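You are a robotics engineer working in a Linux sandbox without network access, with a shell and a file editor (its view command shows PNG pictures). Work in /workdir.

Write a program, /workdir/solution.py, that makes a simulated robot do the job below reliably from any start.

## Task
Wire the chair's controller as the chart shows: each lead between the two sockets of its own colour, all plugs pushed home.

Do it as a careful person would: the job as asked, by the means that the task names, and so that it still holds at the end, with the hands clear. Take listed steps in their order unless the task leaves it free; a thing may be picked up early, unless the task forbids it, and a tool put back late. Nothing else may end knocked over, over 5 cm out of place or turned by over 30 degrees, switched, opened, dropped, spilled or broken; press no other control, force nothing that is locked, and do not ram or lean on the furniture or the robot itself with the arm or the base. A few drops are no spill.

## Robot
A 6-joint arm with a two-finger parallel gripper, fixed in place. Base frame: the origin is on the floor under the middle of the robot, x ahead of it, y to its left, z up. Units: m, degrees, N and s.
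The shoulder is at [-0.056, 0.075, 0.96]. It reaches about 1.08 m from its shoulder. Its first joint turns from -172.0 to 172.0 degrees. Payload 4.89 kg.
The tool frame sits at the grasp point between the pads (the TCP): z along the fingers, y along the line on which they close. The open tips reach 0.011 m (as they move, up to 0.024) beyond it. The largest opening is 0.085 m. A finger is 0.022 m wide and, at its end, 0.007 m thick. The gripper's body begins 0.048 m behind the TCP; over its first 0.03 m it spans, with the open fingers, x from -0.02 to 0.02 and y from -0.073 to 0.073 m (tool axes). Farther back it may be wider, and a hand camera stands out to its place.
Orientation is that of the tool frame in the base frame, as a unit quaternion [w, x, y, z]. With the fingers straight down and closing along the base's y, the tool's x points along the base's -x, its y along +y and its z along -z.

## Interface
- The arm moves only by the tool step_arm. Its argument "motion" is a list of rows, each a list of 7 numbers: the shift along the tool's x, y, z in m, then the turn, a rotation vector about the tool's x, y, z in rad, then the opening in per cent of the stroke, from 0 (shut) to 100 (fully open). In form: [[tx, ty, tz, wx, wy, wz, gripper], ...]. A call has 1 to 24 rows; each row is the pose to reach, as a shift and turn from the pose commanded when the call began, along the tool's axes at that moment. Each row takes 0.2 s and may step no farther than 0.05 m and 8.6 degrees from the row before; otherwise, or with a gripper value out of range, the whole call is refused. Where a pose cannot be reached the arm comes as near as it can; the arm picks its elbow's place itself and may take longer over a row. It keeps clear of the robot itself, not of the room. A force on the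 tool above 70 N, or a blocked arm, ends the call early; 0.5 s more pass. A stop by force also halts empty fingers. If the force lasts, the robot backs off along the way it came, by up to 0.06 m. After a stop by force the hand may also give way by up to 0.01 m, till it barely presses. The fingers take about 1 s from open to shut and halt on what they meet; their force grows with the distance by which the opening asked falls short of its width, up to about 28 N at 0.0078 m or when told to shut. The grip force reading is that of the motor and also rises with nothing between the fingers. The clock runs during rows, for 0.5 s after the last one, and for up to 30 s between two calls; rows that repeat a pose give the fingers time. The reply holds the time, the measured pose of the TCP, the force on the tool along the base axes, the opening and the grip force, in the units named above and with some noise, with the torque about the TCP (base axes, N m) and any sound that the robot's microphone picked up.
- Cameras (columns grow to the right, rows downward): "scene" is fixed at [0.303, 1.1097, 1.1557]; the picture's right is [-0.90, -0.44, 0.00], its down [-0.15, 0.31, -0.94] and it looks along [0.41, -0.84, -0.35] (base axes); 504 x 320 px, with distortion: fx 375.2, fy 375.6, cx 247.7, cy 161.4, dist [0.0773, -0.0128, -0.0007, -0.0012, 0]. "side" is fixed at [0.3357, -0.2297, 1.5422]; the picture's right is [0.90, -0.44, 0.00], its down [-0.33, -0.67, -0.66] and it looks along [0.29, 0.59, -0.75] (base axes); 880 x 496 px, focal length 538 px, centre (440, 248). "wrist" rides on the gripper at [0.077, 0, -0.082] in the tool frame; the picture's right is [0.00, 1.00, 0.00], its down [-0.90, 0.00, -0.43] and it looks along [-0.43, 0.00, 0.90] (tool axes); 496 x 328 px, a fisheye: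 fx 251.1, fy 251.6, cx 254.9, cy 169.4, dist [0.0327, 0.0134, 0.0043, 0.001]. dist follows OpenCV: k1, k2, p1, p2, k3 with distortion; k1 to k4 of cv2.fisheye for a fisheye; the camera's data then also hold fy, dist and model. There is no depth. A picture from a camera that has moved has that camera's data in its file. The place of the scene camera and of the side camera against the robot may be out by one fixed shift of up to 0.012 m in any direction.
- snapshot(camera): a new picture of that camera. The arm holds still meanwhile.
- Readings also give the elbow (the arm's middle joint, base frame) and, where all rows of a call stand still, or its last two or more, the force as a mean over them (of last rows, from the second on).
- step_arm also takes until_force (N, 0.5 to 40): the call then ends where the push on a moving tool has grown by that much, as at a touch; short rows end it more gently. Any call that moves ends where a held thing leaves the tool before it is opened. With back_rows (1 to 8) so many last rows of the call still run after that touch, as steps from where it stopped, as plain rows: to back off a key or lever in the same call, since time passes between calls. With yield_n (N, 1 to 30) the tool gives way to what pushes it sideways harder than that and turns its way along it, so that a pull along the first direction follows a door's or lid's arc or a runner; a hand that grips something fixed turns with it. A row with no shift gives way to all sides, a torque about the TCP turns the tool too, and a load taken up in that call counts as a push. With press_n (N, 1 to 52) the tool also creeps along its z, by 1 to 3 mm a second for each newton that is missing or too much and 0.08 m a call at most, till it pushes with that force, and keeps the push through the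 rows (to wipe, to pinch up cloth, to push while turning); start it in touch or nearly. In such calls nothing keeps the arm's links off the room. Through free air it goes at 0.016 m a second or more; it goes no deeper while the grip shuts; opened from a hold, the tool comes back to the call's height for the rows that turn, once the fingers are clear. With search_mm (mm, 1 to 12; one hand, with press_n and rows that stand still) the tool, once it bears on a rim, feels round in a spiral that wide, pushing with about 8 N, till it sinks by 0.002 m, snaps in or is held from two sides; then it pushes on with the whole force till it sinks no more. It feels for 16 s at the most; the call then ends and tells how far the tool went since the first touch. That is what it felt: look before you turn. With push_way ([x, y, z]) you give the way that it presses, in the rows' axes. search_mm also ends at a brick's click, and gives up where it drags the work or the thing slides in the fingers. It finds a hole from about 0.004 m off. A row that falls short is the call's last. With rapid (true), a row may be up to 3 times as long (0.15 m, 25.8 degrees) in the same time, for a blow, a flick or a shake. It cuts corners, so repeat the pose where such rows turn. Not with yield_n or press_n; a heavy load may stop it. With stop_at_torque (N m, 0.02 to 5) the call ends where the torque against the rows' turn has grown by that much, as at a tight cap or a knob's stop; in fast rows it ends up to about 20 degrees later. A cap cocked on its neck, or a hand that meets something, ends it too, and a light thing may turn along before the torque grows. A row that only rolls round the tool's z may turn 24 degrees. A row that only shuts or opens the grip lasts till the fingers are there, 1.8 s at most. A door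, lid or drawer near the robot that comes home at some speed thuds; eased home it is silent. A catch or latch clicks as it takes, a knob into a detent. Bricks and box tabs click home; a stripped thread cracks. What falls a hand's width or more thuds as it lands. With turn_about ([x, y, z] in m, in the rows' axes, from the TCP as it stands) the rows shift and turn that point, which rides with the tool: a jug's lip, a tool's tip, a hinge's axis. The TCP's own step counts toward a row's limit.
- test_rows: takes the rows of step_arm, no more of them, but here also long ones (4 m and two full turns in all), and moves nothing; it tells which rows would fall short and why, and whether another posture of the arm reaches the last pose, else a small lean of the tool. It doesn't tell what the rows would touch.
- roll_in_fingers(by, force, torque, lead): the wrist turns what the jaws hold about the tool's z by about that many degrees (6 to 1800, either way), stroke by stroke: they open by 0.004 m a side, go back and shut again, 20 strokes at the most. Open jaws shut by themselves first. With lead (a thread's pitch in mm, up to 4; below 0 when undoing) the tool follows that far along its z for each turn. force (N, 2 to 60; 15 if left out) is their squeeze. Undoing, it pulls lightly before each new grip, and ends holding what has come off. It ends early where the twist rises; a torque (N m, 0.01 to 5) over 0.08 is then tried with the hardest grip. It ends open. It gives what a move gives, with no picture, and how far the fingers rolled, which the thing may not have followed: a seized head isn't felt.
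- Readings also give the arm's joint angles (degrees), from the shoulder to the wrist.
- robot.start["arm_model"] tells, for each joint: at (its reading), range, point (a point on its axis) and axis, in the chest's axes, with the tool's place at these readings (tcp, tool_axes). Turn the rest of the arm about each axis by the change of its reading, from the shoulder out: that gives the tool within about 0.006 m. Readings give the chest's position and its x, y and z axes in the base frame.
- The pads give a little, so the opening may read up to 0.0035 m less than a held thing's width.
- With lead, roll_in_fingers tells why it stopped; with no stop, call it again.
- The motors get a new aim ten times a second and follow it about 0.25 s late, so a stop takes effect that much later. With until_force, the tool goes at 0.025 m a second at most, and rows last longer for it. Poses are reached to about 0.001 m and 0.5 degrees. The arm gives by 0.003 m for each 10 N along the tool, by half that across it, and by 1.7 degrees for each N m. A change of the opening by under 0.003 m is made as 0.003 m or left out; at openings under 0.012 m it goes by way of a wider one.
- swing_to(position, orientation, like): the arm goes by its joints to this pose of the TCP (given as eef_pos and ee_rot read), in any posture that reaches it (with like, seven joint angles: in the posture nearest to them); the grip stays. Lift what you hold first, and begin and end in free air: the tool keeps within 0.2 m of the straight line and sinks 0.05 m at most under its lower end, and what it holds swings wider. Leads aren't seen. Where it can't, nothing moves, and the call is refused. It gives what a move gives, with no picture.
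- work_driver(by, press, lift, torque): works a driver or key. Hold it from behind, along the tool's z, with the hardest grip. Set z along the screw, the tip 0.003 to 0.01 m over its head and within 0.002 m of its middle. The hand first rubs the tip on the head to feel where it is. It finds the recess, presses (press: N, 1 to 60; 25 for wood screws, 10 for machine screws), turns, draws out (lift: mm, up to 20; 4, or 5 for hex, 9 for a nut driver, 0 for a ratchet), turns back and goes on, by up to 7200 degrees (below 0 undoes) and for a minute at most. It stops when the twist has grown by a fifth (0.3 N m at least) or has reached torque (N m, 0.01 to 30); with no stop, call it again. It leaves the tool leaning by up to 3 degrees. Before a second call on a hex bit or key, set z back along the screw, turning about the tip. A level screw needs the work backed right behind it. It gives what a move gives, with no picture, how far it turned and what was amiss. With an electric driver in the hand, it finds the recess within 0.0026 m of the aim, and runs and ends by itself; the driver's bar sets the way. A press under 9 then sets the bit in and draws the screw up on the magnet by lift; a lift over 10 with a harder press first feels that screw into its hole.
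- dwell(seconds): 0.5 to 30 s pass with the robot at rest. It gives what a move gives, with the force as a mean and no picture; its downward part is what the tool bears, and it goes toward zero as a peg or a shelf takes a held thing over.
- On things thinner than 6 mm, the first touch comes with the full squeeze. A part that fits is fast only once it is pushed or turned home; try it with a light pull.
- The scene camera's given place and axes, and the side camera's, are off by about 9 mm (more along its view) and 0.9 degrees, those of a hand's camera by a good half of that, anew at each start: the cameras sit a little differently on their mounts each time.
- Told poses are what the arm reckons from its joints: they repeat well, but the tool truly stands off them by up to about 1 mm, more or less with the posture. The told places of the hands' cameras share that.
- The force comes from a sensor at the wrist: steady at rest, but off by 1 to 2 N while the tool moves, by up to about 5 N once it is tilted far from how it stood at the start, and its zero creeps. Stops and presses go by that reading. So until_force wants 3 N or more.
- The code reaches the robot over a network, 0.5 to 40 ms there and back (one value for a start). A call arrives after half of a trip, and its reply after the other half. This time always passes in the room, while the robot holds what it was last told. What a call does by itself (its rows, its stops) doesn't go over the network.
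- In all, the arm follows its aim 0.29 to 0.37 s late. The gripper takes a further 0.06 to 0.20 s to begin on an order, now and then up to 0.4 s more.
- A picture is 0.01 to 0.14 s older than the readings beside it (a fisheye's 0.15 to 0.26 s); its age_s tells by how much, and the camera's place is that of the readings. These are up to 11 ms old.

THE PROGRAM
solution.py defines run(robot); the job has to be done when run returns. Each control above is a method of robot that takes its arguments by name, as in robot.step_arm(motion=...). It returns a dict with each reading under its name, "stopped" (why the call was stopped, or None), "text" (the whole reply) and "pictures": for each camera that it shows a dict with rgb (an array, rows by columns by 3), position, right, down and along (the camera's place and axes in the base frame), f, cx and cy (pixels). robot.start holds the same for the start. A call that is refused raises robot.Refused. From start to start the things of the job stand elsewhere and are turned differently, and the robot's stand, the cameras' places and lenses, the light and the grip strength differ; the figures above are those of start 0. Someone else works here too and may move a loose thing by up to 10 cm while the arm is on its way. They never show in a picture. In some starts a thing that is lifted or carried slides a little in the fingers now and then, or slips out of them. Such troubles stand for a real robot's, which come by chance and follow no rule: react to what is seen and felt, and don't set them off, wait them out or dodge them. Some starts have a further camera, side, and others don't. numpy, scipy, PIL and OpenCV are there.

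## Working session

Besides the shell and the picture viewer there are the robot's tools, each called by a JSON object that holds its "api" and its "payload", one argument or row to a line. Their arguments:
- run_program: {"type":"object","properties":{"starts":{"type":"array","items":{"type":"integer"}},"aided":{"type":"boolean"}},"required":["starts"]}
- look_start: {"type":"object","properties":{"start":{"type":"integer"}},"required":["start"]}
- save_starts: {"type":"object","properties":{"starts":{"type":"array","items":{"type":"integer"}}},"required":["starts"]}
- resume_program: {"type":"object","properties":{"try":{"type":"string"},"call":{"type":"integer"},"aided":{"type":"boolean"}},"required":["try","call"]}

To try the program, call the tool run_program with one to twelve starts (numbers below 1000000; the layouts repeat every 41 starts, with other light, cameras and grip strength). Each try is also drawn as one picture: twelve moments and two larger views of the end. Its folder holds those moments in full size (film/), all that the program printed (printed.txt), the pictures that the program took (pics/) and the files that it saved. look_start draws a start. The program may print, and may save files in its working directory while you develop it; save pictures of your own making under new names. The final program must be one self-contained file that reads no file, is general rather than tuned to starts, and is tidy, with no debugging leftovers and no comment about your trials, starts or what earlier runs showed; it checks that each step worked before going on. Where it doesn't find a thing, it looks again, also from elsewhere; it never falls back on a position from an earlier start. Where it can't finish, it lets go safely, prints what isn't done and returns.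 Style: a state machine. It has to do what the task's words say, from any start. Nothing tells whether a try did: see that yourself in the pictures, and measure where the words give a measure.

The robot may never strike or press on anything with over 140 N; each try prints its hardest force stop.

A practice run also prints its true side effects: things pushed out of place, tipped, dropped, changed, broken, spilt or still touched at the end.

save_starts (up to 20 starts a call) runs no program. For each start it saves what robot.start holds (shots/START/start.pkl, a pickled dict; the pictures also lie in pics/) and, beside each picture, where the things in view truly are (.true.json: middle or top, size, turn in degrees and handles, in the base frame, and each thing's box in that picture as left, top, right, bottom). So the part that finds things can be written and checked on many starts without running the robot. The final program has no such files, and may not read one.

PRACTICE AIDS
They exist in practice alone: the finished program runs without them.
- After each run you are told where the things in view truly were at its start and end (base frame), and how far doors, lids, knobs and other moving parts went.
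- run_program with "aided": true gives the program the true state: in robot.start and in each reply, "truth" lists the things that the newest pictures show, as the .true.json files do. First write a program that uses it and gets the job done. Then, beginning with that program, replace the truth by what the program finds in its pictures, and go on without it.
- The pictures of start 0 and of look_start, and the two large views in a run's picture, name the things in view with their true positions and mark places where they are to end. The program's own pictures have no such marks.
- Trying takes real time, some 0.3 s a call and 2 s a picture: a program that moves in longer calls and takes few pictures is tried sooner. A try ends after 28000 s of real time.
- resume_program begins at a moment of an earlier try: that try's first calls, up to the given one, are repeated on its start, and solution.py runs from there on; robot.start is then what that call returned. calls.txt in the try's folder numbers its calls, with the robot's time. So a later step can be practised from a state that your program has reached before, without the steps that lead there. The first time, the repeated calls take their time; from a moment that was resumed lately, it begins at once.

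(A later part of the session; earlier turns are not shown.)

```bash
cd /workdir && cat src/z_job.py
```

```text
# ---------------------------------------------------------------- the job

class Job:
    """The state machine: each state is a method that returns the next state, or None at the end.

    Once:               survey > measure
    For each plug:      scan > choose > approach > take > carry > align > insert > push > release > inspect
    At the end:         check_all > finish
    An awkward plug:    pull_out or follow_cord > hoist; roll_over
    After trouble:      withdraw, put_down, lost, regrip, press; give_up after too many setbacks
    """

    MOST_SETBACKS = 60

    # Passes over the bench: the stops along the row, and how far before and above the sockets.
    SWEEPS = (((-0.3, -0.1, 0.1, 0.3), 0.125, 0.17),
              ((-0.42, -0.14, 0.14, 0.42), 0.23, 0.15),
              ((-0.36, -0.18, 0, 0.18, 0.36), 0.04, 0.11))

    def __init__(self, robot):
        self.arm = Arm(robot)
        self.row = None
        self.scene = self.socket = self.plug = self.cord = self.grasp = self.hold = None
        self.way_back = []
        self.slant = self.pushes = self.setbacks = 0
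        self.lookouts = [((0.57, 0.28, 0.97), 35), ((0.50, 0.15, 0.97), 40), ((0.55, 0.45, 0.97), 35),
                         ((0.62, 0.25, 1.00), 25), ((0.42, 0.25, 0.95), 45)]

    def run(self):
        state = self.survey
        try:
            while state:
                log('STATE', state.__name__, self.arm.reply['time_s'])  #D
                state = state()
        except self.arm.robot.Refused:
            log('REFUSED')  #D
            self.give_up()

    @property
    def high(self):
        """The height at which the fingertips pass over everything."""
        return self.row.bench + UNIT_HEIGHT + 0.02

    def survey(self):
        """Find the row of sockets from afar, trying one lookout after another."""
        if not self.lookouts:
            return self.give_up
        place, lean = self.lookouts.pop(0)
        self.arm.move(np.array(place), hand(0, lean))
        places = sockets_in_line(spot_sockets(self.arm.look(), BENCH_GUESS + SOCKET_HEIGHT))
        if len(places) < 5:
            return self.survey
        self.row = Row(places)
        return self.measure

    def measure(self):
        """See the sockets from close by and from several sides: their exact places and their colours."""
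        arm, row = self.arm, self.row
        middle = np.median(row.along(row.places))
        views = []
        for across in (0.30, 0.15, 0, -0.15, -0.30):
            arm.move(row.point(middle + across, 0.055, 0.075), hand(row.heading, 40))
            views.append(arm.look())
        if not row.collect(views):
            return self.survey
        middle = np.median(row.along(row.places))
        for across, before, above, yaw, lean in ((-0.07, 0.05, 0.075, 40, 30), (0.07, 0.05, 0.075, -40, 30),
                                                 (0, 0.06, 0.095, 0, 62), (0, 0.05, 0.075, 0, 5)):
            arm.move(row.point(middle + across, before, above), hand(row.heading + yaw, lean))
            views.append(arm.look())
        misfit = row.adjust(views, arm.mount)
        dbg('misfit', misfit, arm.mount * 1e3, row.middle)  #D
        if misfit > 0.5 or not row.name_colours(views):
            return self.survey
        EXTRA['row'] = dict(places=row.places, sockets=[(s.colour, s.place) for s in row.sockets])  #D
        return self.scan

    def overview(self, stops, before, above):
        """Pictures of the bench from above, at these stops along the row."""
        arm, row = self.arm, self.row
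        arm.rise(self.high)
        arm.opening = STROKE
        middle = np.mean([row.along(socket.place) for socket in (row.sockets[0], row.sockets[-1])])
        views = []
        for across in sorted(middle + np.array(stops), reverse=bool(row.along(arm.place) > middle)):
            arm.travel(*arm.within_reach(row.point(across, before, above), row.heading, 0), self.high)
            views.append(arm.look())
        return views

    def scan(self):
        """Find the loose plugs; look again from elsewhere while some are missing."""
        row = self.row
        empty = sum(not socket.filled for socket in row.sockets)
        if self.arm.tugged:             # plugs that were home may have come loose
            self.arm.tugged = False
            for socket in row.sockets:
                socket.latched = min(socket.latched, 1)
            return self.check_all
        if not empty:
            return self.check_all
        views = []
        for sweep in self.SWEEPS:
            views += self.overview(*sweep)
            self.scene = Scene(row, self.arm.reach, views)
            dbg('found', len(self.scene.plugs), 'of', empty, [(p.colour, round(float(p.score), 2)) for p in self.scene.plugs if p.score < 0.6])  #D
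            if len(self.scene.plugs) == empty:
                break
        return self.choose

    def choose(self):
        """Pick the next plug: one that is free, and whose cord will not come to lie on others."""
        row, scene = self.row, self.scene
        options = []
        for rank, colour in enumerate(next_colours(scene.plugs, row)):
            plugs = sorted((p for p in scene.plugs if p.colour == colour), key=lambda p: row.along(p.place))
            sockets = [s for s in row.sockets if s.colour == colour and not s.filled]
            if len(sockets) == 1 and not plugs:
                options.append((1.5 * rank + 0.7 * sockets[0].tries - BLOCKED, None, sockets[0], None))
            if len(plugs) < len(sockets):
                sockets.sort(key=lambda s: sum(np.linalg.norm(s.place - p.place) for p in plugs))
            for plug, socket, outward in zip(plugs, sockets, (-1, 1)):
                grasp = scene.plug_grasp(plug, socket)
                cost = min(grasp.cost, BLOCKED) if grasp else BLOCKED
                if len(sockets) == 1:
                    cost -= BLOCKED
                else:
                    cost += 2 * ramp(outward * (row.along(plug.place) - row.along(socket.place)), 0.0, 0.1)
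                    cost += 2 * (len(plugs) == 1)
                options.append((cost + 1.5 * rank + 0.7 * socket.tries, plug, socket, grasp))
                dbg('option', colour, plug.place, round(plug.heading), round(options[-1][0], 2), grasp and grasp.info, truth_err(plug))  #D
        if not options:
            self.socket = next(socket for socket in row.sockets if not socket.filled)
            return self.retry('was not found', self.check_all, weight=9)
        _, self.plug, self.socket, self.grasp = min(options, key=lambda option: option[0])
        dbg('chosen', self.socket.colour, self.plug and (fmt(self.plug.place), round(self.plug.heading)), 'to', self.socket.place)  #D
        return self.approach if self.plug else self.follow_cord

    def retry(self, why, state=None, weight=1):
        """Report and count a setback; go on with this state or with a fresh look at the bench."""
        print(f'A {self.socket.colour} plug {why}.')
        dbg('FAIL', caller(), self.socket and self.socket.colour)  #D
        self.socket.tries += 1
        self.setbacks += weight
        return self.give_up if self.setbacks > self.MOST_SETBACKS else state or self.scan

    def approach(self):
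        """Look at the plug from close by, and settle how to take it."""
        arm, scene, plug = self.arm, self.scene, self.plug
        arm.opening = 0.05
        if self.grasp:
            arm.travel(self.grasp.place + 0.062 * UP - 0.012 * plug.axes[:, 0], self.grasp.axes, self.high)
        else:
            facing = np.clip(wrapped(plug.heading - self.row.heading), -60, 60)
            over = np.array([*(plug.place - 0.025 * self.row.into)[:2], self.high + 0.012])
            arm.travel(*arm.within_reach(over, self.row.heading + facing, 10), self.high)
        view = arm.look()
        seen = locate_loose(plug, view, scene.views, self.row)
        dbg('hover', seen and (round(float(seen.score), 2), fmt(seen.place), 'roll', round(float(seen.roll)), truth_err(seen)))  #D
        moved = not seen or (np.linalg.norm(seen.place - plug.place) > 0.006
                             and seen.place[2] < self.row.bench + LYING + 0.002)
        if moved and self.socket.doubts < 2:
            self.socket.doubts += 1
            return self.retry('is not where it was seen')
        self.socket.doubts = 0
        if not seen:
            return self.follow_cord if self.other_socket.filled else self.pull_out
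        scene.plugs[scene.plugs.index(plug)] = self.plug = seen
        scene.add(view)
        self.grasp = grasp = scene.plug_grasp(seen, self.socket)
        dbg('grasp', self.grasp and (round(self.grasp.cost, 2), self.grasp.info))  #D
        if not grasp or grasp.cost - grasp.cover >= BLOCKED or self.socket.misses >= 2:
            return self.pull_out
        if grasp.cost >= BLOCKED:
            grasp.entry = scene.way_in(seen, grasp)
        return self.pull_out if grasp.entry is None else self.take

    @property
    def other_socket(self):
        return next(s for s in self.row.sockets if s.colour == self.socket.colour and s is not self.socket)

    def follow_cord(self):
        """Find a plug that cannot be made out by following the cord from the lead's seated end."""
        row = self.row
        if self.plug:
            self.scene = Scene(row, self.arm.reach, [view for sweep in self.SWEEPS for view in self.overview(*sweep)])
        self.cord = trace_cord(seated_plug(self.other_socket, row), CORD_LENGTH, self.scene.views, row)[::-1]
        self.plug = plug_at_end(self.socket.colour, self.cord)
        self.scene.plugs = [plug for plug in self.scene.plugs if plug.colour != self.socket.colour]
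        dbg('end of cord', self.plug.place, self.plug.axes[:, 0], truth_err(self.plug))  #D
        if np.linalg.norm(self.plug.place - self.socket.place) < 0.025 and self.socket.misses < 2:
            self.socket.misses += 1
            return self.retry('seems to be at its socket already', self.inspect)
        return self.hoist

    def descend(self, grasp):
        """Bring the open fingers to a grasp by way of its entry, feeling the way; by how much they fell short."""
        arm = self.arm
        arm.opening = grasp.opening
        above = grasp.place + grasp.entry + 0.055 * grasp.up
        over = above + max(arm.place[2] - above[2] - 0.005, 0) * UP
        way = [grasp.entry, grasp.entry * UP] if grasp.entry.any() else []
        if arm.move(over, grasp.axes, rest=2) and arm.move(above, grasp.axes, rest=2):
            for shift in way + [0.0]:
                if not arm.move(grasp.place + shift, grasp.axes, until_force=5):
                    break
                if way: peek(self.arm, 'entry')  #D
        dbg('short', (arm.place - grasp.place) * 1e3)  #D
        return np.linalg.norm(arm.place - grasp.place)

    def let_go(self, opening=PICK_OPENING + 0.002):
        """Open the fingers just enough, draw them back from the units' front, and rise."""
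        arm = self.arm
        arm.grip(max(opening, arm.width))
        if self.row.before(arm.tip) < 0.025:
            arm.shift(-0.008 * self.row.into, rest=0)
        arm.shift(0.05 * UP, step=0.02)

    def pull_out(self):
        """Find the cord of a plug that the fingers cannot get at."""
        self.cord = trace_cord(self.plug, 0.135, self.scene.views, self.row)
        return self.hoist

    def hoist(self):
        """Lift the plug by its cord and lay it down in the open."""
        arm, scene = self.arm, self.scene
        self.socket.misses = 0
        grasp = scene.cord_grasp(self.plug, self.cord, self.socket.tries)
        if not grasp:
            return self.retry('cannot be got at, nor can its cord')
        dbg('pull', grasp.cost, grasp.info)  #D
        way = scene.way_out(self.plug, grasp)
        if self.descend(grasp) < 0.007:
            arm.grip(0.0)
            peek(self.arm, 'cord')  #D
            if 0.001 < arm.width < 0.012:
                for pose in way:
                    if not arm.tow(*pose):
                        arm.tow(grasp.place + (arm.place - grasp.place) * [0.6, 0.6, 0] + 0.005 * UP, grasp.axes)
                        break
                    peek(self.arm, 'hoist')  #D
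        self.let_go(CORD_OPENING)
        return self.retry('lay awkwardly and had to be moved by its cord')

    def take(self):
        """Grip the plug by its flanks."""
        arm = self.arm
        if self.descend(self.grasp) < 0.007:
            arm.grip(0.0)
            if abs(arm.width - PLUG_WIDTH) < 0.002:
                self.hold = Hold(self.plug, arm.place, arm.axes).centred()
                self.pushes = 0
                peek(self.arm, 'grip')  #D
                return self.carry
            if abs(arm.width - PLUG_HEIGHT) < 0.002:
                return self.roll_over
        peek(self.arm, 'badgrip')  #D
        self.let_go()
        self.socket.misses += 1
        return self.retry('was missed by the fingers')

    def roll_over(self):
        """Tip a plug that lies on its side onto its face."""
        arm = self.arm
        arm.tow(arm.place + 0.02 * UP, arm.axes)
        arm.tow(*self.scene.way_over(self.plug, self.grasp))
        peek(self.arm, 'roll')  #D
        arm.grip(PICK_OPENING)
        arm.shift(-0.03 * arm.axes[:, 2])
        self.let_go()
        self.socket.misses += 1
        return self.retry('lay on its side and had to be tipped over')

    @property
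    def held(self):
        """The plug in the fingers, where it is now."""
        return self.hold.plug(self.arm.place, self.arm.axes)

    @property
    def holding(self):
        return self.arm.width > PLUG_WIDTH - 0.004

    @property
    def gap(self):
        """How far the held plug is from home."""
        return self.row.before(self.held.place) - SEATED

    def at_socket(self, gap, above=0.0):
        """The tool's pose that holds the plug in line with its socket, so far from home."""
        nose = self.socket.place + (NOSE_DEPTH - gap) * self.row.into + above * UP
        return self.hold.nose_pose(nose, self.row.heading + self.slant)

    def carry(self):
        """Bring the plug before its socket, over the leads that are already in."""
        arm, plug = self.arm, self.plug
        out = self.grasp.entry * [1, 1, 0]
        if not out.any() and self.scene.over_nose(plug) > 0.2:
            out = -0.035 * unit(plug.axes[:, 0] * [1, 1, 0])
        if out.any():                   # it is first drawn out from under a cord, just off the bench
            dbg('back out')  #D
            arm.shift(0.003 * UP, rest=0)
        place = self.held.place + out
        lifted = np.array([*(place - 0.008 * self.row.into)[:2], self.socket.place[2] + 0.025])
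        poses = [self.hold.tool_pose(point, self.held.axes) for point in (place, lifted)]
        self.way_back, self.slant = [], 0
        for pose in poses + [self.at_socket(0.028, 0.025), self.at_socket(0.017)]:
            free = np.linalg.norm(arm.place - pose[0]) < 0.002 or arm.tow(*pose)
            if self.grasp.entry.any(): peek(self.arm, 'out')  #D
            if not self.holding:
                return self.lost
            if not free:
                return self.put_down
            self.way_back.insert(0, pose)
        return self.align

    def align(self):
        """See how the plug sits in the fingers, and line it up with the socket."""
        arm = self.arm
        self.hold.centred()
        expected = self.held  #D
        seen = locate_held(self.held, arm.look(), arm.width)
        if not seen:
            arm.tow(*self.at_socket(0.028, 0.015))
            seen = locate_held(self.held, arm.look(), arm.width)
            dbg('FAIL unseen in hand', bool(seen))  #D
        if seen:
            dbg('in hand', seen.score, (seen.place - expected.place) @ expected.axes * 1e3, np.degrees(rotvec(expected.axes.T @ seen.axes)), truth_err(seen))  #D
            self.hold = Hold(seen, arm.place, arm.axes)
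        self.slant = self.scene.slant_for(self.hold, self.socket, SLANT + 1)
        dbg('slant', self.slant)  #D
        if self.slant is None:
            return self.put_down
        arm.move(*self.at_socket(0.015), rest=2)
        return self.insert if self.holding else self.lost

    def insert(self):
        """Feel the nose into the socket."""
        arm = self.arm
        self.pushes += 1
        arm.snapped = False
        arm.move(*self.at_socket(-0.002), until_force=12)
        dbg('probe gap', self.gap * 1e3, arm.snapped)  #D
        if self.holding and self.gap > NOSE_IN and self.pushes > 1:
            peek(self.arm, 'rim')  #D
            arm.send([(arm.place, arm.axes)] * 4, press_n=9, search_mm=4, push_way=(self.row.into @ arm.axes).tolist())
            dbg('search gap', self.gap * 1e3, arm.snapped)  #D
            if self.holding and not arm.snapped:
                nose = self.held.points(np.array([NOSE[1, 0], 0, 0]))
                arm.move(*self.hold.nose_pose(nose - 0.002 * self.row.into, self.row.heading + self.slant))
        if not self.holding:
            return self.lost
        return self.push if self.gap <= NOSE_IN else self.withdraw

    def push(self):
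        """Push the plug firmly against its stop, till it goes no farther; it snaps shortly before."""
        arm = self.arm
        for force in (32, 20, 20):
            gap = self.gap
            arm.shift((gap + 0.011) * self.row.into, until_force=force)
            dbg('push gap', self.gap * 1e3, arm.snapped, arm.force)  #D
            if not (self.holding and arm.stopped) or gap - self.gap < 0.0015:
                break
        if not self.holding:
            return self.lost
        home = arm.snapped or self.socket.latched or (self.pushes > 2 and self.gap < HOME_GAP)
        return self.release if home or self.slant else self.withdraw

    def withdraw(self):
        """Back out after a push that did not get home."""
        peek(self.arm, 'nosnap')  #D
        self.arm.shift((self.gap - 0.017) * self.row.into, until_force=22)
        dbg('withdrawn', self.gap * 1e3)  #D
        if not self.holding:
            return self.lost
        if self.gap < 0.005:
            return self.release
        return self.align if self.pushes < 4 else self.put_down

    def put_down(self):
        """Lay the plug back where it came from, to take it afresh."""
        arm = self.arm
        peek(self.arm, 'putdown')  #D
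        for pose in self.way_back[:-1]:
            if not arm.tow(*pose):
                break
        arm.shift((self.row.bench + LYING - self.held.place[2]) * UP, until_force=4)
        self.let_go()
        self.socket.misses += 1
        return self.retry('was put down, to be taken afresh')

    def lost(self):
        """The plug has left the fingers."""
        peek(self.arm, 'lost')  #D
        self.let_go()
        near = np.linalg.norm(self.arm.place - self.socket.place) < 0.1
        return self.retry('has left the fingers', self.inspect if near else self.scan)

    def release(self):
        """Ease the push, let go and rise clear."""
        arm, row = self.arm, self.row
        push = -arm.force @ row.into
        if push > 4:
            arm.shift(-(push - 2) * 0.00016 * row.into)
        self.let_go()
        self.socket.latched += 1
        self.socket.misses = 0
        return self.inspect

    def look_at(self, socket):
        """The plug in this socket, looked for from up to three sides; or None."""
        arm, row = self.arm, self.row
        arm.opening = 0.05
        for yaw in (0, 30, -30):
            place = socket.place - 0.035 * turn('z', yaw) @ row.into + 0.075 * UP
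            arm.travel(*arm.within_reach(place, row.heading + yaw, 12), self.high - 0.015)
            seen = locate_seated(socket, arm.look(), row)
            dbg('seat', socket.colour, seen and (round(float(seen.score), 2), 'gap', float(round(1e3 * (row.before(seen.place) - SEATED), 1)), round(seen.heading - row.heading, 1), truth_err(seen)))  #D
            if seen or not socket.latched:
                break
        if not seen:
            socket.latched = 0
        return seen

    def is_home(self, plug, socket):
        """A plug is home if it was pushed till it latched and shows neither gap nor skew.

        Each further push settles doubts."""
        if not plug or not socket.latched:
            return False
        return (abs(self.row.before(plug.place) - SEATED) < min(socket.latched, 2) * HOME_GAP
                and abs(plug.heading - self.row.heading) < socket.latched * HOME_SKEW)

    def inspect(self):
        """See whether the plug is home; one that sticks out is gripped again."""
        self.plug = self.look_at(self.socket)
        self.socket.filled = self.is_home(self.plug, self.socket)
        if self.socket.filled:
            return self.scan
        return self.retry('is not home', self.regrip if self.plug and self.socket.misses < 2 else self.scan)

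    def regrip(self):
        """Take hold of a plug that sticks in its socket."""
        arm, row = self.arm, self.row
        plug = Plug(self.plug.colour, self.socket.place - row.before(self.plug.place) * row.into, row.axes)
        underside = plug.place[2] - LYING
        opening = PICK_OPENING + 0.0008 * min(abs(self.plug.heading - row.heading), 12)
        grasps = (Grasp(plug.place - 0.007 * row.into, hand(row.heading, lean), underside + 0.001, opening)
                  for lean in LEANS)
        grasp = next((g for g in grasps if self.scene.spare_at(Hold(plug, g.place, g.axes), self.socket) > 0.015), None)
        if not grasp:
            return self.press
        if self.descend(grasp) < 0.005:
            arm.grip(0.0)
            if abs(arm.width - PLUG_WIDTH) < 0.002:
                self.hold = Hold(plug, arm.place, arm.axes).centred()
                self.pushes, self.slant = 1, 0
                self.way_back = [self.at_socket(gap) for gap in (0.03, 0.09, 0.09)]
                arm.snapped = False
                return self.push
        self.socket.misses += 1
        return self.lost

    def press(self):
        """Push on the back of a plug that is too far off to be gripped, with a fingertip at each side of its boot."""
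        arm, row = self.arm, self.row
        axes = hand(row.heading, 45)
        foremost = -FINGER_WIDTH / 2 * axes[:, 0]
        gap = row.before(self.plug.place) - SEATED
        tip = self.socket.place + (BODY[0, 0] - SEATED - gap - 0.006) * row.into - foremost
        grasp = Grasp(tip, axes, tip[2] - foremost[2], PICK_OPENING)
        if self.descend(grasp) < 0.005:
            arm.grip(BOOT_OPENING)
            if gap > 0.003:             # it sags, so its back is eased upward
                arm.shift((gap + 0.008) * (row.into + 0.2 * UP), until_force=30)
                dbg('pressed1', arm.force, arm.snapped, (arm.tip - tip) * 1e3, gap * 1e3)  #D
            arm.shift((row.before(arm.tip) - row.before(tip) + gap + 0.015) * row.into, until_force=30)
            dbg('pressed', arm.force, arm.snapped, (arm.tip - tip) * 1e3, gap * 1e3)  #D
            self.socket.latched += 1
            arm.shift((row.before(arm.tip) - row.before(tip)) * row.into)
        self.let_go()
        self.socket.misses += 1
        return self.inspect

    def check_all(self):
        """Look at every socket once more."""
        for socket in self.row.sockets:
            seen = self.look_at(socket)
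            if socket.filled and not seen:
                print(f'A {socket.colour} plug is no longer seen in its socket.')
            socket.filled = self.is_home(seen, socket)
            if seen and not socket.filled:
                self.socket = socket
                return self.retry('may have come loose', self.inspect)
        return self.finish if all(socket.filled for socket in self.row.sockets) else self.scan

    def retreat(self):
        """Take the hand up and back, clear of the work."""
        self.arm.opening = max(self.arm.opening, 0.05)
        self.arm.shift((self.high + 0.05 - self.arm.tip[2]) * UP - 0.08 * self.row.into)

    def finish(self):
        self.retreat()
        print('All leads are wired.')
        print(self.setbacks, round(self.arm.reply['time_s']))  #D

    def give_up(self):
        """Set down whatever is held, rise clear and tell what is left to do."""
        if not (self.row and self.row.sockets):
            print('Not done: the sockets were not found, so no lead is wired.')
            return
        if self.arm.opening == 0:
            self.arm.shift((self.row.bench - self.arm.tip[2]) * UP, until_force=4)
            self.let_go()
        self.retreat()
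        left = [socket.colour for socket in self.row.sockets if not socket.filled]
        print('Not done: no plug is surely home in these sockets:', ', '.join(left))


def run(robot):
    try:  #D
        Job(robot).run()  #D
    except Exception:  #D
        import traceback; log(traceback.format_exc()); print('CRASH')  #D
    dump()  #D
    return  #D
    Job(robot).run()
```

```bash
cd /workdir && cat src/a_base.py src/b_view.py src/d_plugs.py
```

```text
"""Wire the chair's controller: plug every lead into the two sockets of its colour.

Only the wrist camera is used. The socket frames serve as landmarks that fix both the
sockets' places and the camera's true mount. Plugs are found by colour and located by
fitting a shape model. The job itself is the state machine in class Job.
"""
import copy
import itertools

import cv2
import numpy as np
from scipy import ndimage
from scipy.optimize import least_squares, linear_sum_assignment
from scipy.spatial.transform import Rotation

COLOURS = ('red', 'blue', 'yellow', 'green', 'white')
UP = np.array([0.0, 0.0, 1.0])

# The work, in metres.
BENCH_GUESS = 0.74            # rough height of the bench, for the first look only
SOCKET_HEIGHT = 0.0423        # socket axis over the bench
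UNIT_HEIGHT = 0.085           # no unit stands taller over the bench
FRAME = (0.026, 0.022, 0.003)  # coloured frame round a socket: width, height, stroke
LABEL_FOOT = 0.0128           # where the label begins, over the socket's axis

# A plug, in its own axes: x toward the nose, y to its left, z up, from the middle of its length.
BODY = np.array([[-0.020, -0.010, -0.007], [0.010, 0.010, 0.007]])
NOSE = np.array([[0.008, -0.007, -0.0045], [0.020, 0.007, 0.0045]])
ROUNDING = (0.0024, 0.0016)    # of the body's and the nose's edges
BOOT = np.array([[-0.020, 0.0045], [-0.030, 0.0031]])  # black cone behind the body: x, radius
CORD_RADIUS = 0.0024
PLUG_WIDTH = 0.020
PLUG_HEIGHT = 0.014
LYING = 0.007                 # height of its axis when it lies on the bench
SEATED = 0.010                # its middle stands this far before the front when it is home
NOSE_DEPTH = NOSE[1, 0] - SEATED  # and the tip of its nose this far behind it
NOSE_IN = 0.0088              # nearer to home than this, the nose is past the socket's rim
HOME_GAP = 0.0015             # a gap that the camera can tell from none
HOME_SKEW = 2                 # and such a skew, in degrees
CORD_LENGTH = 0.39            # from boot to boot

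# The gripper, in metres.
STROKE = 0.085
FINGER_WIDTH = 0.022
FINGER_THICKNESS = 0.007
TIP_REACH = 0.0232            # of the nearly shut fingers beyond the TCP
WRIST_TURN = 160              # degrees that the hand may face to either side of the arm
SNAG = 4.5                    # force, in newtons, that tells of a lead caught on something


def unit(v):
    return v / (np.linalg.norm(v, axis=-1, keepdims=True) + 1e-12)


def turn(axis, degrees):
    return Rotation.from_euler(axis, degrees, degrees=True).as_matrix()


def rotvec(R):
    return Rotation.from_matrix(R).as_rotvec()


def from_rotvec(w):
    return Rotation.from_rotvec(w).as_matrix()


def hand(heading, lean):
    """Tool axes with the fingers down, leaning forward; the camera is on the near side."""
    return turn('z', heading) @ turn('y', -lean) @ np.diag([-1.0, 1.0, -1.0])


def heading_of(direction):
    return float(np.degrees(np.arctan2(direction[1], direction[0])))




def wrapped(degrees):
    return (degrees + 180) % 360 - 180


def box_distance(points, box):
    """Distance of points from a box, less than zero inside it."""
    out = np.maximum(box[0] - points, points - box[1])
    return np.linalg.norm(np.maximum(out, 0), axis=-1) + np.minimum(out.max(-1), 0)


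def grid(*runs):
    return np.array(list(itertools.product(*runs)), float)


# ---------------------------------------------------------------- pictures

def ramp(x, zero, one):
    return np.clip((x - zero) / (one - zero), 0, 1)


def colour_maps(image):
    """How well each pixel fits each lead's colour, black or the bench, judged against the bench's green."""
    pixels = image[::3, ::3].reshape(-1, 3)
    red, green, blue = pixels.T
    bench = pixels[(green > 1.25 * red) & (green > 1.05 * blue) & (green > 50)]
    bench = np.median(bench, 0) if len(bench) > 200 else np.array([0.75, 1.35, 1.05]) * pixels.mean()
    logs = np.log((cv2.GaussianBlur(image, (0, 0), 0.7) + 3) / (bench + 3).astype(np.float32))
    u, v, light = logs[..., 0] - logs[..., 1], logs[..., 2] - logs[..., 1], logs[..., 1]
    grey = ramp(u, 0.2, 0.4) * ramp(u, 1.0, 0.8) * ramp(v, -0.12, 0.03) * ramp(v, 0.5, 0.35)
    drab = ramp(u, 0.0, 0.3) * ramp(u, 1.1, 0.85) * ramp(v, -0.3, -0.05) * ramp(v, 0.6, 0.4)
    return {'red': ramp(u, 0.8, 1.1) * ramp(v, -0.5, -0.25),
            'blue': ramp(v, 0.35, 0.55) * ramp(u, 0.6, 0.45),
            'yellow': ramp(v, -0.05, -0.35) * ramp(u, 0.25, 0.5) * ramp(u, 1.3, 1.1),
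            'green': ramp(v, -0.07, -0.17) * ramp(u, 0.2, 0.03) * ramp(light, -1.7, -1.3),
            'white': grey * ramp(light, -0.6, -0.25),
            'black': drab * ramp(light, -0.1, -0.4),
            'shaded white': grey * ramp(light, -0.9, -0.6),
            'shaded black': drab * ramp(light, -0.55, -0.9),
            'bench': ramp(abs(u), 0.3, 0.2) * ramp(v, -0.13, -0.07) * ramp(v, 0.25, 0.15) * ramp(light, -0.9, -0.6)}


class View:
    """One picture of the wrist camera with its fisheye model."""

    def __init__(self, picture, mount):
        self.image = np.asarray(picture['rgb'], np.float32)
        self.size = np.array(self.image.shape[1::-1])
        self.focal = np.array([picture['f'], picture['fy']])
        self.centre = np.array([picture['cx'], picture['cy']])
        self.dist = np.asarray(picture['dist'], float)
        u, _, vt = np.linalg.svd(np.array([picture[k] for k in ('right', 'down', 'along')]).T)
        self.told = np.array(picture['position'], float), u @ vt
        self.remount(mount)
        self.maps = colour_maps(self.image)

    def remount(self, mount):
        """Apply the camera's shift and turn on its mount, both in its own axes."""
        place, axes = self.told
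        self.place, self.axes = place + axes @ mount[:3], axes @ from_rotvec(mount[3:])

    def project(self, points):
        q = (points - self.place) @ self.axes
        r = np.hypot(q[..., 0], q[..., 1]) + 1e-12
        angle = np.arctan2(r, q[..., 2])
        a2, k = angle * angle, self.dist
        bent = angle * (1 + a2 * (k[0] + a2 * (k[1] + a2 * (k[2] + a2 * k[3]))))
        return q[..., :2] * (bent / r)[..., None] * self.focal + self.centre

    def inside(self, pixels, margin=1):
        return np.all((pixels >= margin) & (pixels <= self.size - 1 - margin), axis=-1)

    def sample(self, image, pixels, how=cv2.INTER_LINEAR):
        """Values of an image of this view at a two-dimensional array of pixels."""
        return cv2.remap(image, pixels.astype(np.float32), None, how, borderMode=cv2.BORDER_REPLICATE)

    def shows(self, colour, points):
        """How well the picture fits this colour at an array of points; 0 outside the picture."""
        pixels = self.project(points)
        flat = pixels.reshape(-1, pixels.shape[-2], 2)
        return self.sample(self.maps[colour], flat).reshape(pixels.shape[:-1]) * self.inside(pixels)


# ---------------------------------------------------------------- plugs

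def box_outline(box, radius, eye):
    """Points on the outline of a rounded box as seen from eye, and their outward normals."""
    inner = box + [[radius], [-radius]]
    points, normals = [], []
    for a, i, j in itertools.product(range(3), (0, 1), (0, 1)):
        b, c = (a + 1) % 3, (a + 2) % 3
        sb, sc = 2 * i - 1, 2 * j - 1
        eb, ec = sb * (eye[b] - box[i, b]), sc * (eye[c] - box[j, c])
        if eb * ec < 0:
            normal = np.zeros(3)
            normal[[b, c]] = unit(np.array([sb * abs(ec), sc * abs(eb)]))
            edge = np.zeros((int((inner[1, a] - inner[0, a]) / 0.002) + 1, 3))
            edge[:, a] = np.linspace(inner[0, a] + 0.0005, inner[1, a] - 0.0005, len(edge))
            edge[:, [b, c]] = inner[i, b], inner[j, c]
            points.append(edge + radius * normal)
            normals.append(np.tile(normal, (len(edge), 1)))
    return np.concatenate(points), np.concatenate(normals)


def boot_outline(eye):
    """The same for the boot: its two flanks and the arcs where it meets the body and the cord."""
    ahead = np.array([1.0, 0.0, 0.0])
    near = unit(eye * [0, 1, 1])
    side = np.cross(ahead, near)
    points, normals = [], []
    for share, sign in itertools.product((0.15, 0.35, 0.55, 0.75), (-1, 1)):
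        x, radius = BOOT[0] + share * (BOOT[1] - BOOT[0])
        points.append(x * ahead + sign * radius * side)
        normals.append(sign * side)
    for (x, radius), way in ((BOOT[0], 1), ((BOOT[1, 0], CORD_RADIUS), -1)):
        for angle in (-0.6, -0.2, 0.2, 0.6):
            out = np.cos(angle) * near + np.sin(angle) * side
            points.append(x * ahead + radius * out)
            normal = unit(np.cross(np.cross(ahead, out), eye - points[-1]))
            normals.append(normal * way * np.sign(normal[0]))
    return np.array(points), np.array(normals)


def plug_outline(eye):
    """The visible outlines of body (part 0), nose (1) and boot (2), in the plug's axes."""
    outlines = [box_outline(BODY, ROUNDING[0], eye), box_outline(NOSE, ROUNDING[1], eye), boot_outline(eye)]
    points, normals = (np.concatenate(both) for both in zip(*outlines))
    parts = np.repeat(np.arange(3), [len(p) for p, _ in outlines])
    path = points + np.arange(0.0005, 0.035, 0.002)[:, None, None] * unit(eye - points)
    in_tail = (path[..., 0] < BOOT[0, 0]) & (np.hypot(path[..., 1], path[..., 2]) < BOOT[0, 1])
    hidden = ((box_distance(path, BODY) < 0) & (parts != 0) | (box_distance(path, NOSE) < 0) & (parts != 1)
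              | in_tail & (parts != 2)).any(0)
    return points[~hidden], normals[~hidden], parts[~hidden]


class Plug:
    """A plug's colour and pose, with the means to match that pose to pictures."""

    def __init__(self, colour, place, axes, where='loose'):
        self.colour, self.place, self.axes, self.where = colour, place, axes, where
        self.score = 0.0

    def moved(self, shift=0.0, change=np.eye(3)):
        return Plug(self.colour, self.place + shift, change @ self.axes, self.where)

    def points(self, own):
        """Points given in the plug's axes, in the base frame."""
        return self.place + own @ self.axes.T

    @property
    def heading(self):
        return heading_of(self.axes[:, 0])

    @property
    def roll(self):
        """About its length, in degrees; both faces are alike."""
        return wrapped(2 * np.degrees(np.arctan2(self.axes[2, 1], self.axes[2, 2]))) / 2

    @property
    def underside(self):
        """The height of its lowest edge."""
        return self.place[2] - abs(self.axes[2, 1:]) @ BODY[1, 1:]

    @property
    def other_colours(self):
        return [colour for colour in COLOURS if colour != self.colour]

    @property
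    def inks(self):
        """The colour maps that show its body, nose and boot."""
        if self.where == 'held' and self.colour == 'white':
            return 'shaded white', 'white', 'shaded black'
        return self.colour, 'white', 'black'

    def outline(self, view):
        """The outline in this view: offsets from the middle, normals (base frame) and parts."""
        points, normals, parts = plug_outline((view.place - self.place) @ self.axes)
        if self.where == 'held':        # the pads cover the flanks
            keep = (parts > 0) | (abs(normals[:, 0]) > 1e-6) | (points[:, 0] > 0.004)
        else:                           # a socket hides the nose and has the body's colour
            keep = (points[:, 0] < 0.007) | (self.where == 'loose')
        return points[keep] @ self.axes.T, normals[keep] @ self.axes.T, parts[keep]

    def likeness(self, view, shifts=np.zeros((1, 3))):
        """How much the view looks like this plug, from 0 to 1, for each of these shifts of it."""
        offsets, normals, parts = self.outline(view)
        places = (self.place + shifts)[:, None]
        core = grid((-0.012, -0.004, 0.004), (-0.005, 0, 0.005), (0.004,)) @ self.axes.T
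        total, weights = 0.2 * view.shows(self.inks[0], places + core).mean(-1), 0.2
        for part, (ink, weight) in enumerate(zip(self.inks, (0.4, 0.22, 0.18))):
            if (parts == part).sum() > 2:
                edge, out = places + offsets[parts == part], normals[parts == part]
                total += weight * (view.shows(ink, edge - 0.0013 * out) - view.shows(ink, edge + 0.002 * out)).mean(-1)
                weights += weight
        return total / weights

    def search(self, view, shifts, turns):
        """The best likeness among all these shifts and turns (base frame) of this plug."""
        best = self
        for k, change in enumerate(turns):
            scores = self.moved(change=change).likeness(view, shifts)
            if k == 0 or scores.max() > best.score:
                best = self.moved(shifts[scores.argmax()], change)
                best.score = scores.max()
        return best

    def edges(self, view, span):
        """For the outline's points: the rows of the fit, how far out the edge lies, and weights."""
        offsets, normals, parts = self.outline(view)
        pixel = np.linalg.norm(self.place - view.place) / view.focal[0]
        n = int(2 * span) + 5
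        steps = np.arange(-n, n + 1) / 2
        points = (self.place + offsets)[:, None] + (steps * pixel)[:, None] * normals[:, None]
        colours = view.sample(view.image, view.project(points), cv2.INTER_CUBIC)
        slope = np.linalg.norm(np.roll(colours, 1, 1) - np.roll(colours, -1, 1), axis=-1)
        ink = np.choose(parts[:, None], [view.shows(name, points) for name in self.inks])
        merit = (slope / (slope + 0.06 * np.linalg.norm(colours, axis=-1) + 3) * np.roll(ink, 3, 1)
                 * (1 - 0.8 * np.roll(ink, -4, 1)) * (slope >= ndimage.maximum_filter1d(slope, 3)))
        k = (merit * np.exp(-0.5 * (steps / span) ** 2))[:, 5:-5].argmax(1) + 5
        each = np.arange(len(k))
        a, b, c = (slope[each, k + d] for d in (-1, 0, 1))
        found = steps[k] + np.clip(0.25 * (a - c) / np.minimum(a + c - 2 * b, -1e-6), -0.25, 0.25)
        return np.c_[normals, np.cross(offsets, normals)] / pixel, found, merit[each, k]

    def fit(self, views, prior, spread):
        """Fit the outline to the views' edges; spread tells how far (m and degrees, in its
        own axes) the pose is expected to lie from that of prior."""
        plug = self
        spread = np.r_[spread[:3], np.radians(spread[3:])]
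        stiff = np.kron(np.eye(2), prior.axes.T) / spread[:, None]
        for span in (3.5, 2.5, 2.0, 1.5):
            rows, found, merit = (np.concatenate(x) for x in zip(*(plug.edges(view, span) for view in views)))
            astray = stiff @ np.r_[prior.place - plug.place, rotvec(prior.axes @ plug.axes.T)]
            step = np.zeros(6)
            for scale in (span, span / 2, 0.7):
                weights = 0.5 * merit / (1 + ((found - rows @ step) / scale) ** 2)
                step = np.linalg.solve(rows.T * weights @ rows + stiff.T @ stiff,
                                       rows.T * weights @ found + stiff.T @ astray)
            plug = plug.moved(step[:3], from_rotvec(step[3:]))
        plug.score = plug.likeness(views[0])[0]
        return plug


RECOGNISED = 0.4              # likeness from which a plug counts as seen

# How far a plug may be from where it is expected: m along and degrees about its own axes.
ON_BENCH = np.array([0.02, 0.02, 0.001, 3, 3, 40])
ON_CORDS = np.array([0.01, 0.01, 0.005, 15, 15, 20])
ON_EDGE = np.array([0.01, 0.003, 0.003, 10, 3, 20])
HELD_FAST = np.array([0.0006, 0.003, 0.0006, 1, 5, 1])
COCKED = np.array([0.001, 0.003, 0.001, 8, 3, 1])
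SLID = np.array([0.005, 0.003, 0.005, 1, 15, 1])
IN_SOCKET = np.array([0.005, 0.001, 0.0005, 2, 3, 3])


def plugs_in_view(view, row, colours):
    """All that looks like a plug of these colours lying on the bench in a view from above."""
    cell = 0.0015
    along, before = np.meshgrid(row.along(view.place) + np.arange(-0.3, 0.3, cell), np.arange(0.004, 0.45, cell))
    points = row.point(along[..., None], before[..., None], LYING - SOCKET_HEIGHT)
    found = []
    for colour in colours:
        mass = cv2.GaussianBlur(view.shows(colour, points), (0, 0), 0.005 / cell)
        peaks = (mass > 0.55) & (mass == ndimage.maximum_filter(mass, 15))
        for place in points[peaks][np.argsort(-mass[peaks])[:8]]:
            plug = Plug(colour, place, row.axes).search(
                view, grid(*[np.arange(-0.012, 0.013, 0.003)] * 2, (0,)), [turn('z', a) for a in range(0, 360, 15)])
            if plug.score > 0.3:
                found.append(plug.fit([view], plug, ON_BENCH))
    return found


def find_plugs(views, row):
    """The plugs that lie on the bench: for each empty socket one at the most, the clearest first."""
    wanted = [socket.colour for socket in row.sockets if not socket.filled]
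    found = [plug for view in views for plug in plugs_in_view(view, row, sorted(set(wanted)))]
    plugs = []
    for plug in sorted(found, key=lambda p: -p.score):
        if (plug.score > RECOGNISED and plug.colour in wanted and row.before(plug.place) > 0.012
                and all(np.linalg.norm(plug.place - p.place) > 0.018 for p in plugs)):
            plugs.append(plug)
            wanted.remove(plug.colour)
    return plugs


def locate_rolled(flat, view, row, roll):
    """A plug that was fitted as lying flat, fitted again as standing on an edge with about this roll."""
    plug = Plug(flat.colour, flat.place, turn('z', flat.heading) @ turn('x', roll))
    sight = flat.place - view.place
    plug = plug.moved(sight * (row.bench - plug.underside) / sight[2])
    shifts = grid(np.arange(-0.004, 0.005, 0.002), np.arange(-0.002, 0.003, 0.001), (0,)) @ turn('z', flat.heading).T
    plug = plug.search(view, shifts, [turn('z', a) for a in (-6, 0, 6)])
    return plug.fit([view], plug, ON_EDGE)


def locate_loose(plug, close, others, row):
    """The exact pose of a plug from a close view, with its height from the other views; or None."""
    shifts = grid(np.arange(-0.016, 0.021, 0.002), np.arange(-0.01, 0.011, 0.002), (0,)) @ turn('z', plug.heading).T
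    seen = plug.search(close, shifts, [turn('z', a) for a in (-20, -10, 0, 10, 20)])
    seen = seen.fit([close], seen, ON_BENCH)
    rolled = max((locate_rolled(seen, close, row, roll) for roll in (-55, -30, 30, 55, 90)), key=lambda p: p.score)
    if abs(rolled.roll) > 20 and rolled.score > max(seen.score + 0.08, 0.7):
        return rolled
    if seen.score < RECOGNISED:
        return None
    other = max(others, key=lambda view: plug.likeness(view)[0])
    sights = unit(np.array([seen.place - close.place, other.place - plug.place]))
    steps = np.linalg.lstsq(sights.T, plug.place - seen.place, rcond=None)[0]
    crossing = seen.moved(steps[0] * sights[0])
    if (np.linalg.norm(steps @ sights + seen.place - plug.place) < 0.003
            and crossing.place[2] > row.bench + LYING + 0.002):
        raised = crossing.fit([close, other], crossing, ON_CORDS)
        if raised.score > seen.score - 0.02:
            return raised
    return seen


def locate_held(expected, view, width):
    """The pose of the plug in the fingers, or None. It may have slid and tipped; a wide grip holds it cocked."""
    shifts = grid(np.arange(-0.012, 0.013, 0.0015), (-0.0015, 0, 0.0015), (-0.003, 0, 0.003)) @ expected.axes.T
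    tips = [from_rotvec(angle * expected.axes[:, 1]) for angle in np.arange(-0.7, 0.71, 0.1)]
    slid = expected.search(view, shifts, tips).fit([view], expected, SLID)
    across_sight = np.cross(unit(expected.place - view.place), expected.axes[:, 1])
    if abs((slid.place - expected.place) @ across_sight) < 0.0008 and slid.axes[:, 0] @ expected.axes[:, 0] > 0.997:
        slid = slid.fit([view], expected, HELD_FAST)
    stayed = expected.fit([view], expected, HELD_FAST)
    seen = slid if slid.score > stayed.score + 0.03 else stayed
    if width > PLUG_WIDTH + 0.00025:
        seen = seen.fit([view], seen, COCKED)
    return seen if seen.score > RECOGNISED else None


def seated_plug(socket, row, skew=0):
    """The plug of this socket when it is home, or skewed about its nose by so many degrees."""
    axes = turn('z', row.heading + skew)
    nose = socket.place + NOSE_DEPTH * row.into
    return Plug(socket.colour, nose - NOSE[1, 0] * axes[:, 0], axes, 'seated')


def locate_seated(socket, view, row):
    """The plug that sticks in this socket, whether home or not; or None."""
    shifts = np.arange(-0.001, 0.013, 0.001)[:, None] * -row.into
    guesses = [seated_plug(socket, row, skew).search(view, shifts, [np.eye(3)]) for skew in (0, -7, 7)]
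    straight, *skewed = (guess.fit([view], guess, IN_SOCKET) for guess in guesses)
    seen = max([straight] + [plug for plug in skewed if plug.score > straight.score + 0.05], key=lambda p: p.score)
    return seen if seen.score > RECOGNISED else None


def cord_maps(view, row, plugs):
    """For each colour, where a view allows a cord of it and where it positively shows one."""
    shown = np.stack([view.maps[colour] for colour in COLOURS], -1)
    plain = ndimage.minimum_filter(shown, (3, 3, 1))
    allowed = np.maximum(shown, 1 - np.maximum(plain.max(-1), view.maps['bench'])[..., None])
    white = COLOURS.index('white')
    shown[..., white] *= 1 - ndimage.maximum_filter(view.maps['red'], 7)  # red blurs into green as grey

    def area(points):
        corners = np.clip(view.project(points), -9999, 9999).round().astype(np.int32)
        return cv2.fillPoly(np.zeros(shown.shape[:2], np.uint8), [corners], 1)

    for plug in plugs:
        for box, ink in ((BODY, COLOURS.index(plug.colour)), (NOSE, white)):
            corners = plug.points(grid(*(box + [[-0.0015], [0.0015]]).T))
            hull = cv2.convexHull(view.project(corners).astype(np.float32), returnPoints=False)
            shown[..., ink] *= 1 - area(corners[hull.ravel()])
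    t = np.linspace(0, 2 * np.pi, 200)[:, None]
    bench = row.point(row.along(view.place) + 0.5 * np.cos(t), 0.006 + 0.5 * np.maximum(np.sin(t), 0), -SOCKET_HEIGHT)
    return allowed, shown * area(bench)[..., None]


def cord_shown(colour, points, views):
    """How well the views that take in these points agree on a cord of this colour there."""
    seen = sum(view.inside(view.project(points)) for view in views)
    return sum(view.shows(colour, points) for view in views) / np.maximum(seen, 1)


LINK = 0.005                  # step along a cord


def trace_cord(plug, length, views, row):
    """Follow the cord from the plug's boot for this length, by a beam search; its points, a link apart."""
    paths, scores = plug.points(np.array([[[BOOT[1, 0] + LINK, 0, 0], [BOOT[1, 0], 0, 0]]])), np.zeros(1)
    bends = np.radians(grid(range(-16, 17, 4), range(-12, 13, 4)))
    lowest = row.bench + CORD_RADIUS
    for _ in range(round(length / LINK)):
        way = unit(paths[:, -1:] - paths[:, -2:-1])
        side = unit(np.cross(UP, way))
        steps = unit(way + bends[:, :1] * side + bends[:, 1:] * np.cross(way, side))
        ends = paths[:, -1:] + LINK * steps
        ends[..., 2] = np.maximum(ends[..., 2], lowest)
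        shown = np.mean([cord_shown(plug.colour, ends + off * side, views) for off in (-0.0015, 0, 0.0015)], 0)
        shown -= 0.7 * cord_shown('bench', ends, views)
        totals = (scores[:, None] + shown - 3 * (bends ** 2).sum(1) - 5 * (ends[..., 2] - lowest)).ravel()
        ends, steps = ends.reshape(-1, 3), steps.reshape(-1, 3)
        order = np.argsort(-totals)[:8000]
        _, distinct = np.unique(np.c_[ends[order] / 0.002, steps[order] / 0.18].round(), axis=0, return_index=True)
        best = order[np.sort(distinct)[:400]]
        paths, scores = np.concatenate([paths[best // len(bends)], ends[best, None]], 1), totals[best]
    return paths[0, 1:]


def plug_at_end(colour, cord):
    """The plug as it would sit on the first point of this cord."""
    ahead = unit(cord[0] - cord[4])
    left = unit(np.cross(UP, ahead))
    return Plug(colour, cord[0] - BOOT[1, 0] * ahead, np.array([ahead, left, np.cross(ahead, left)]).T)
```

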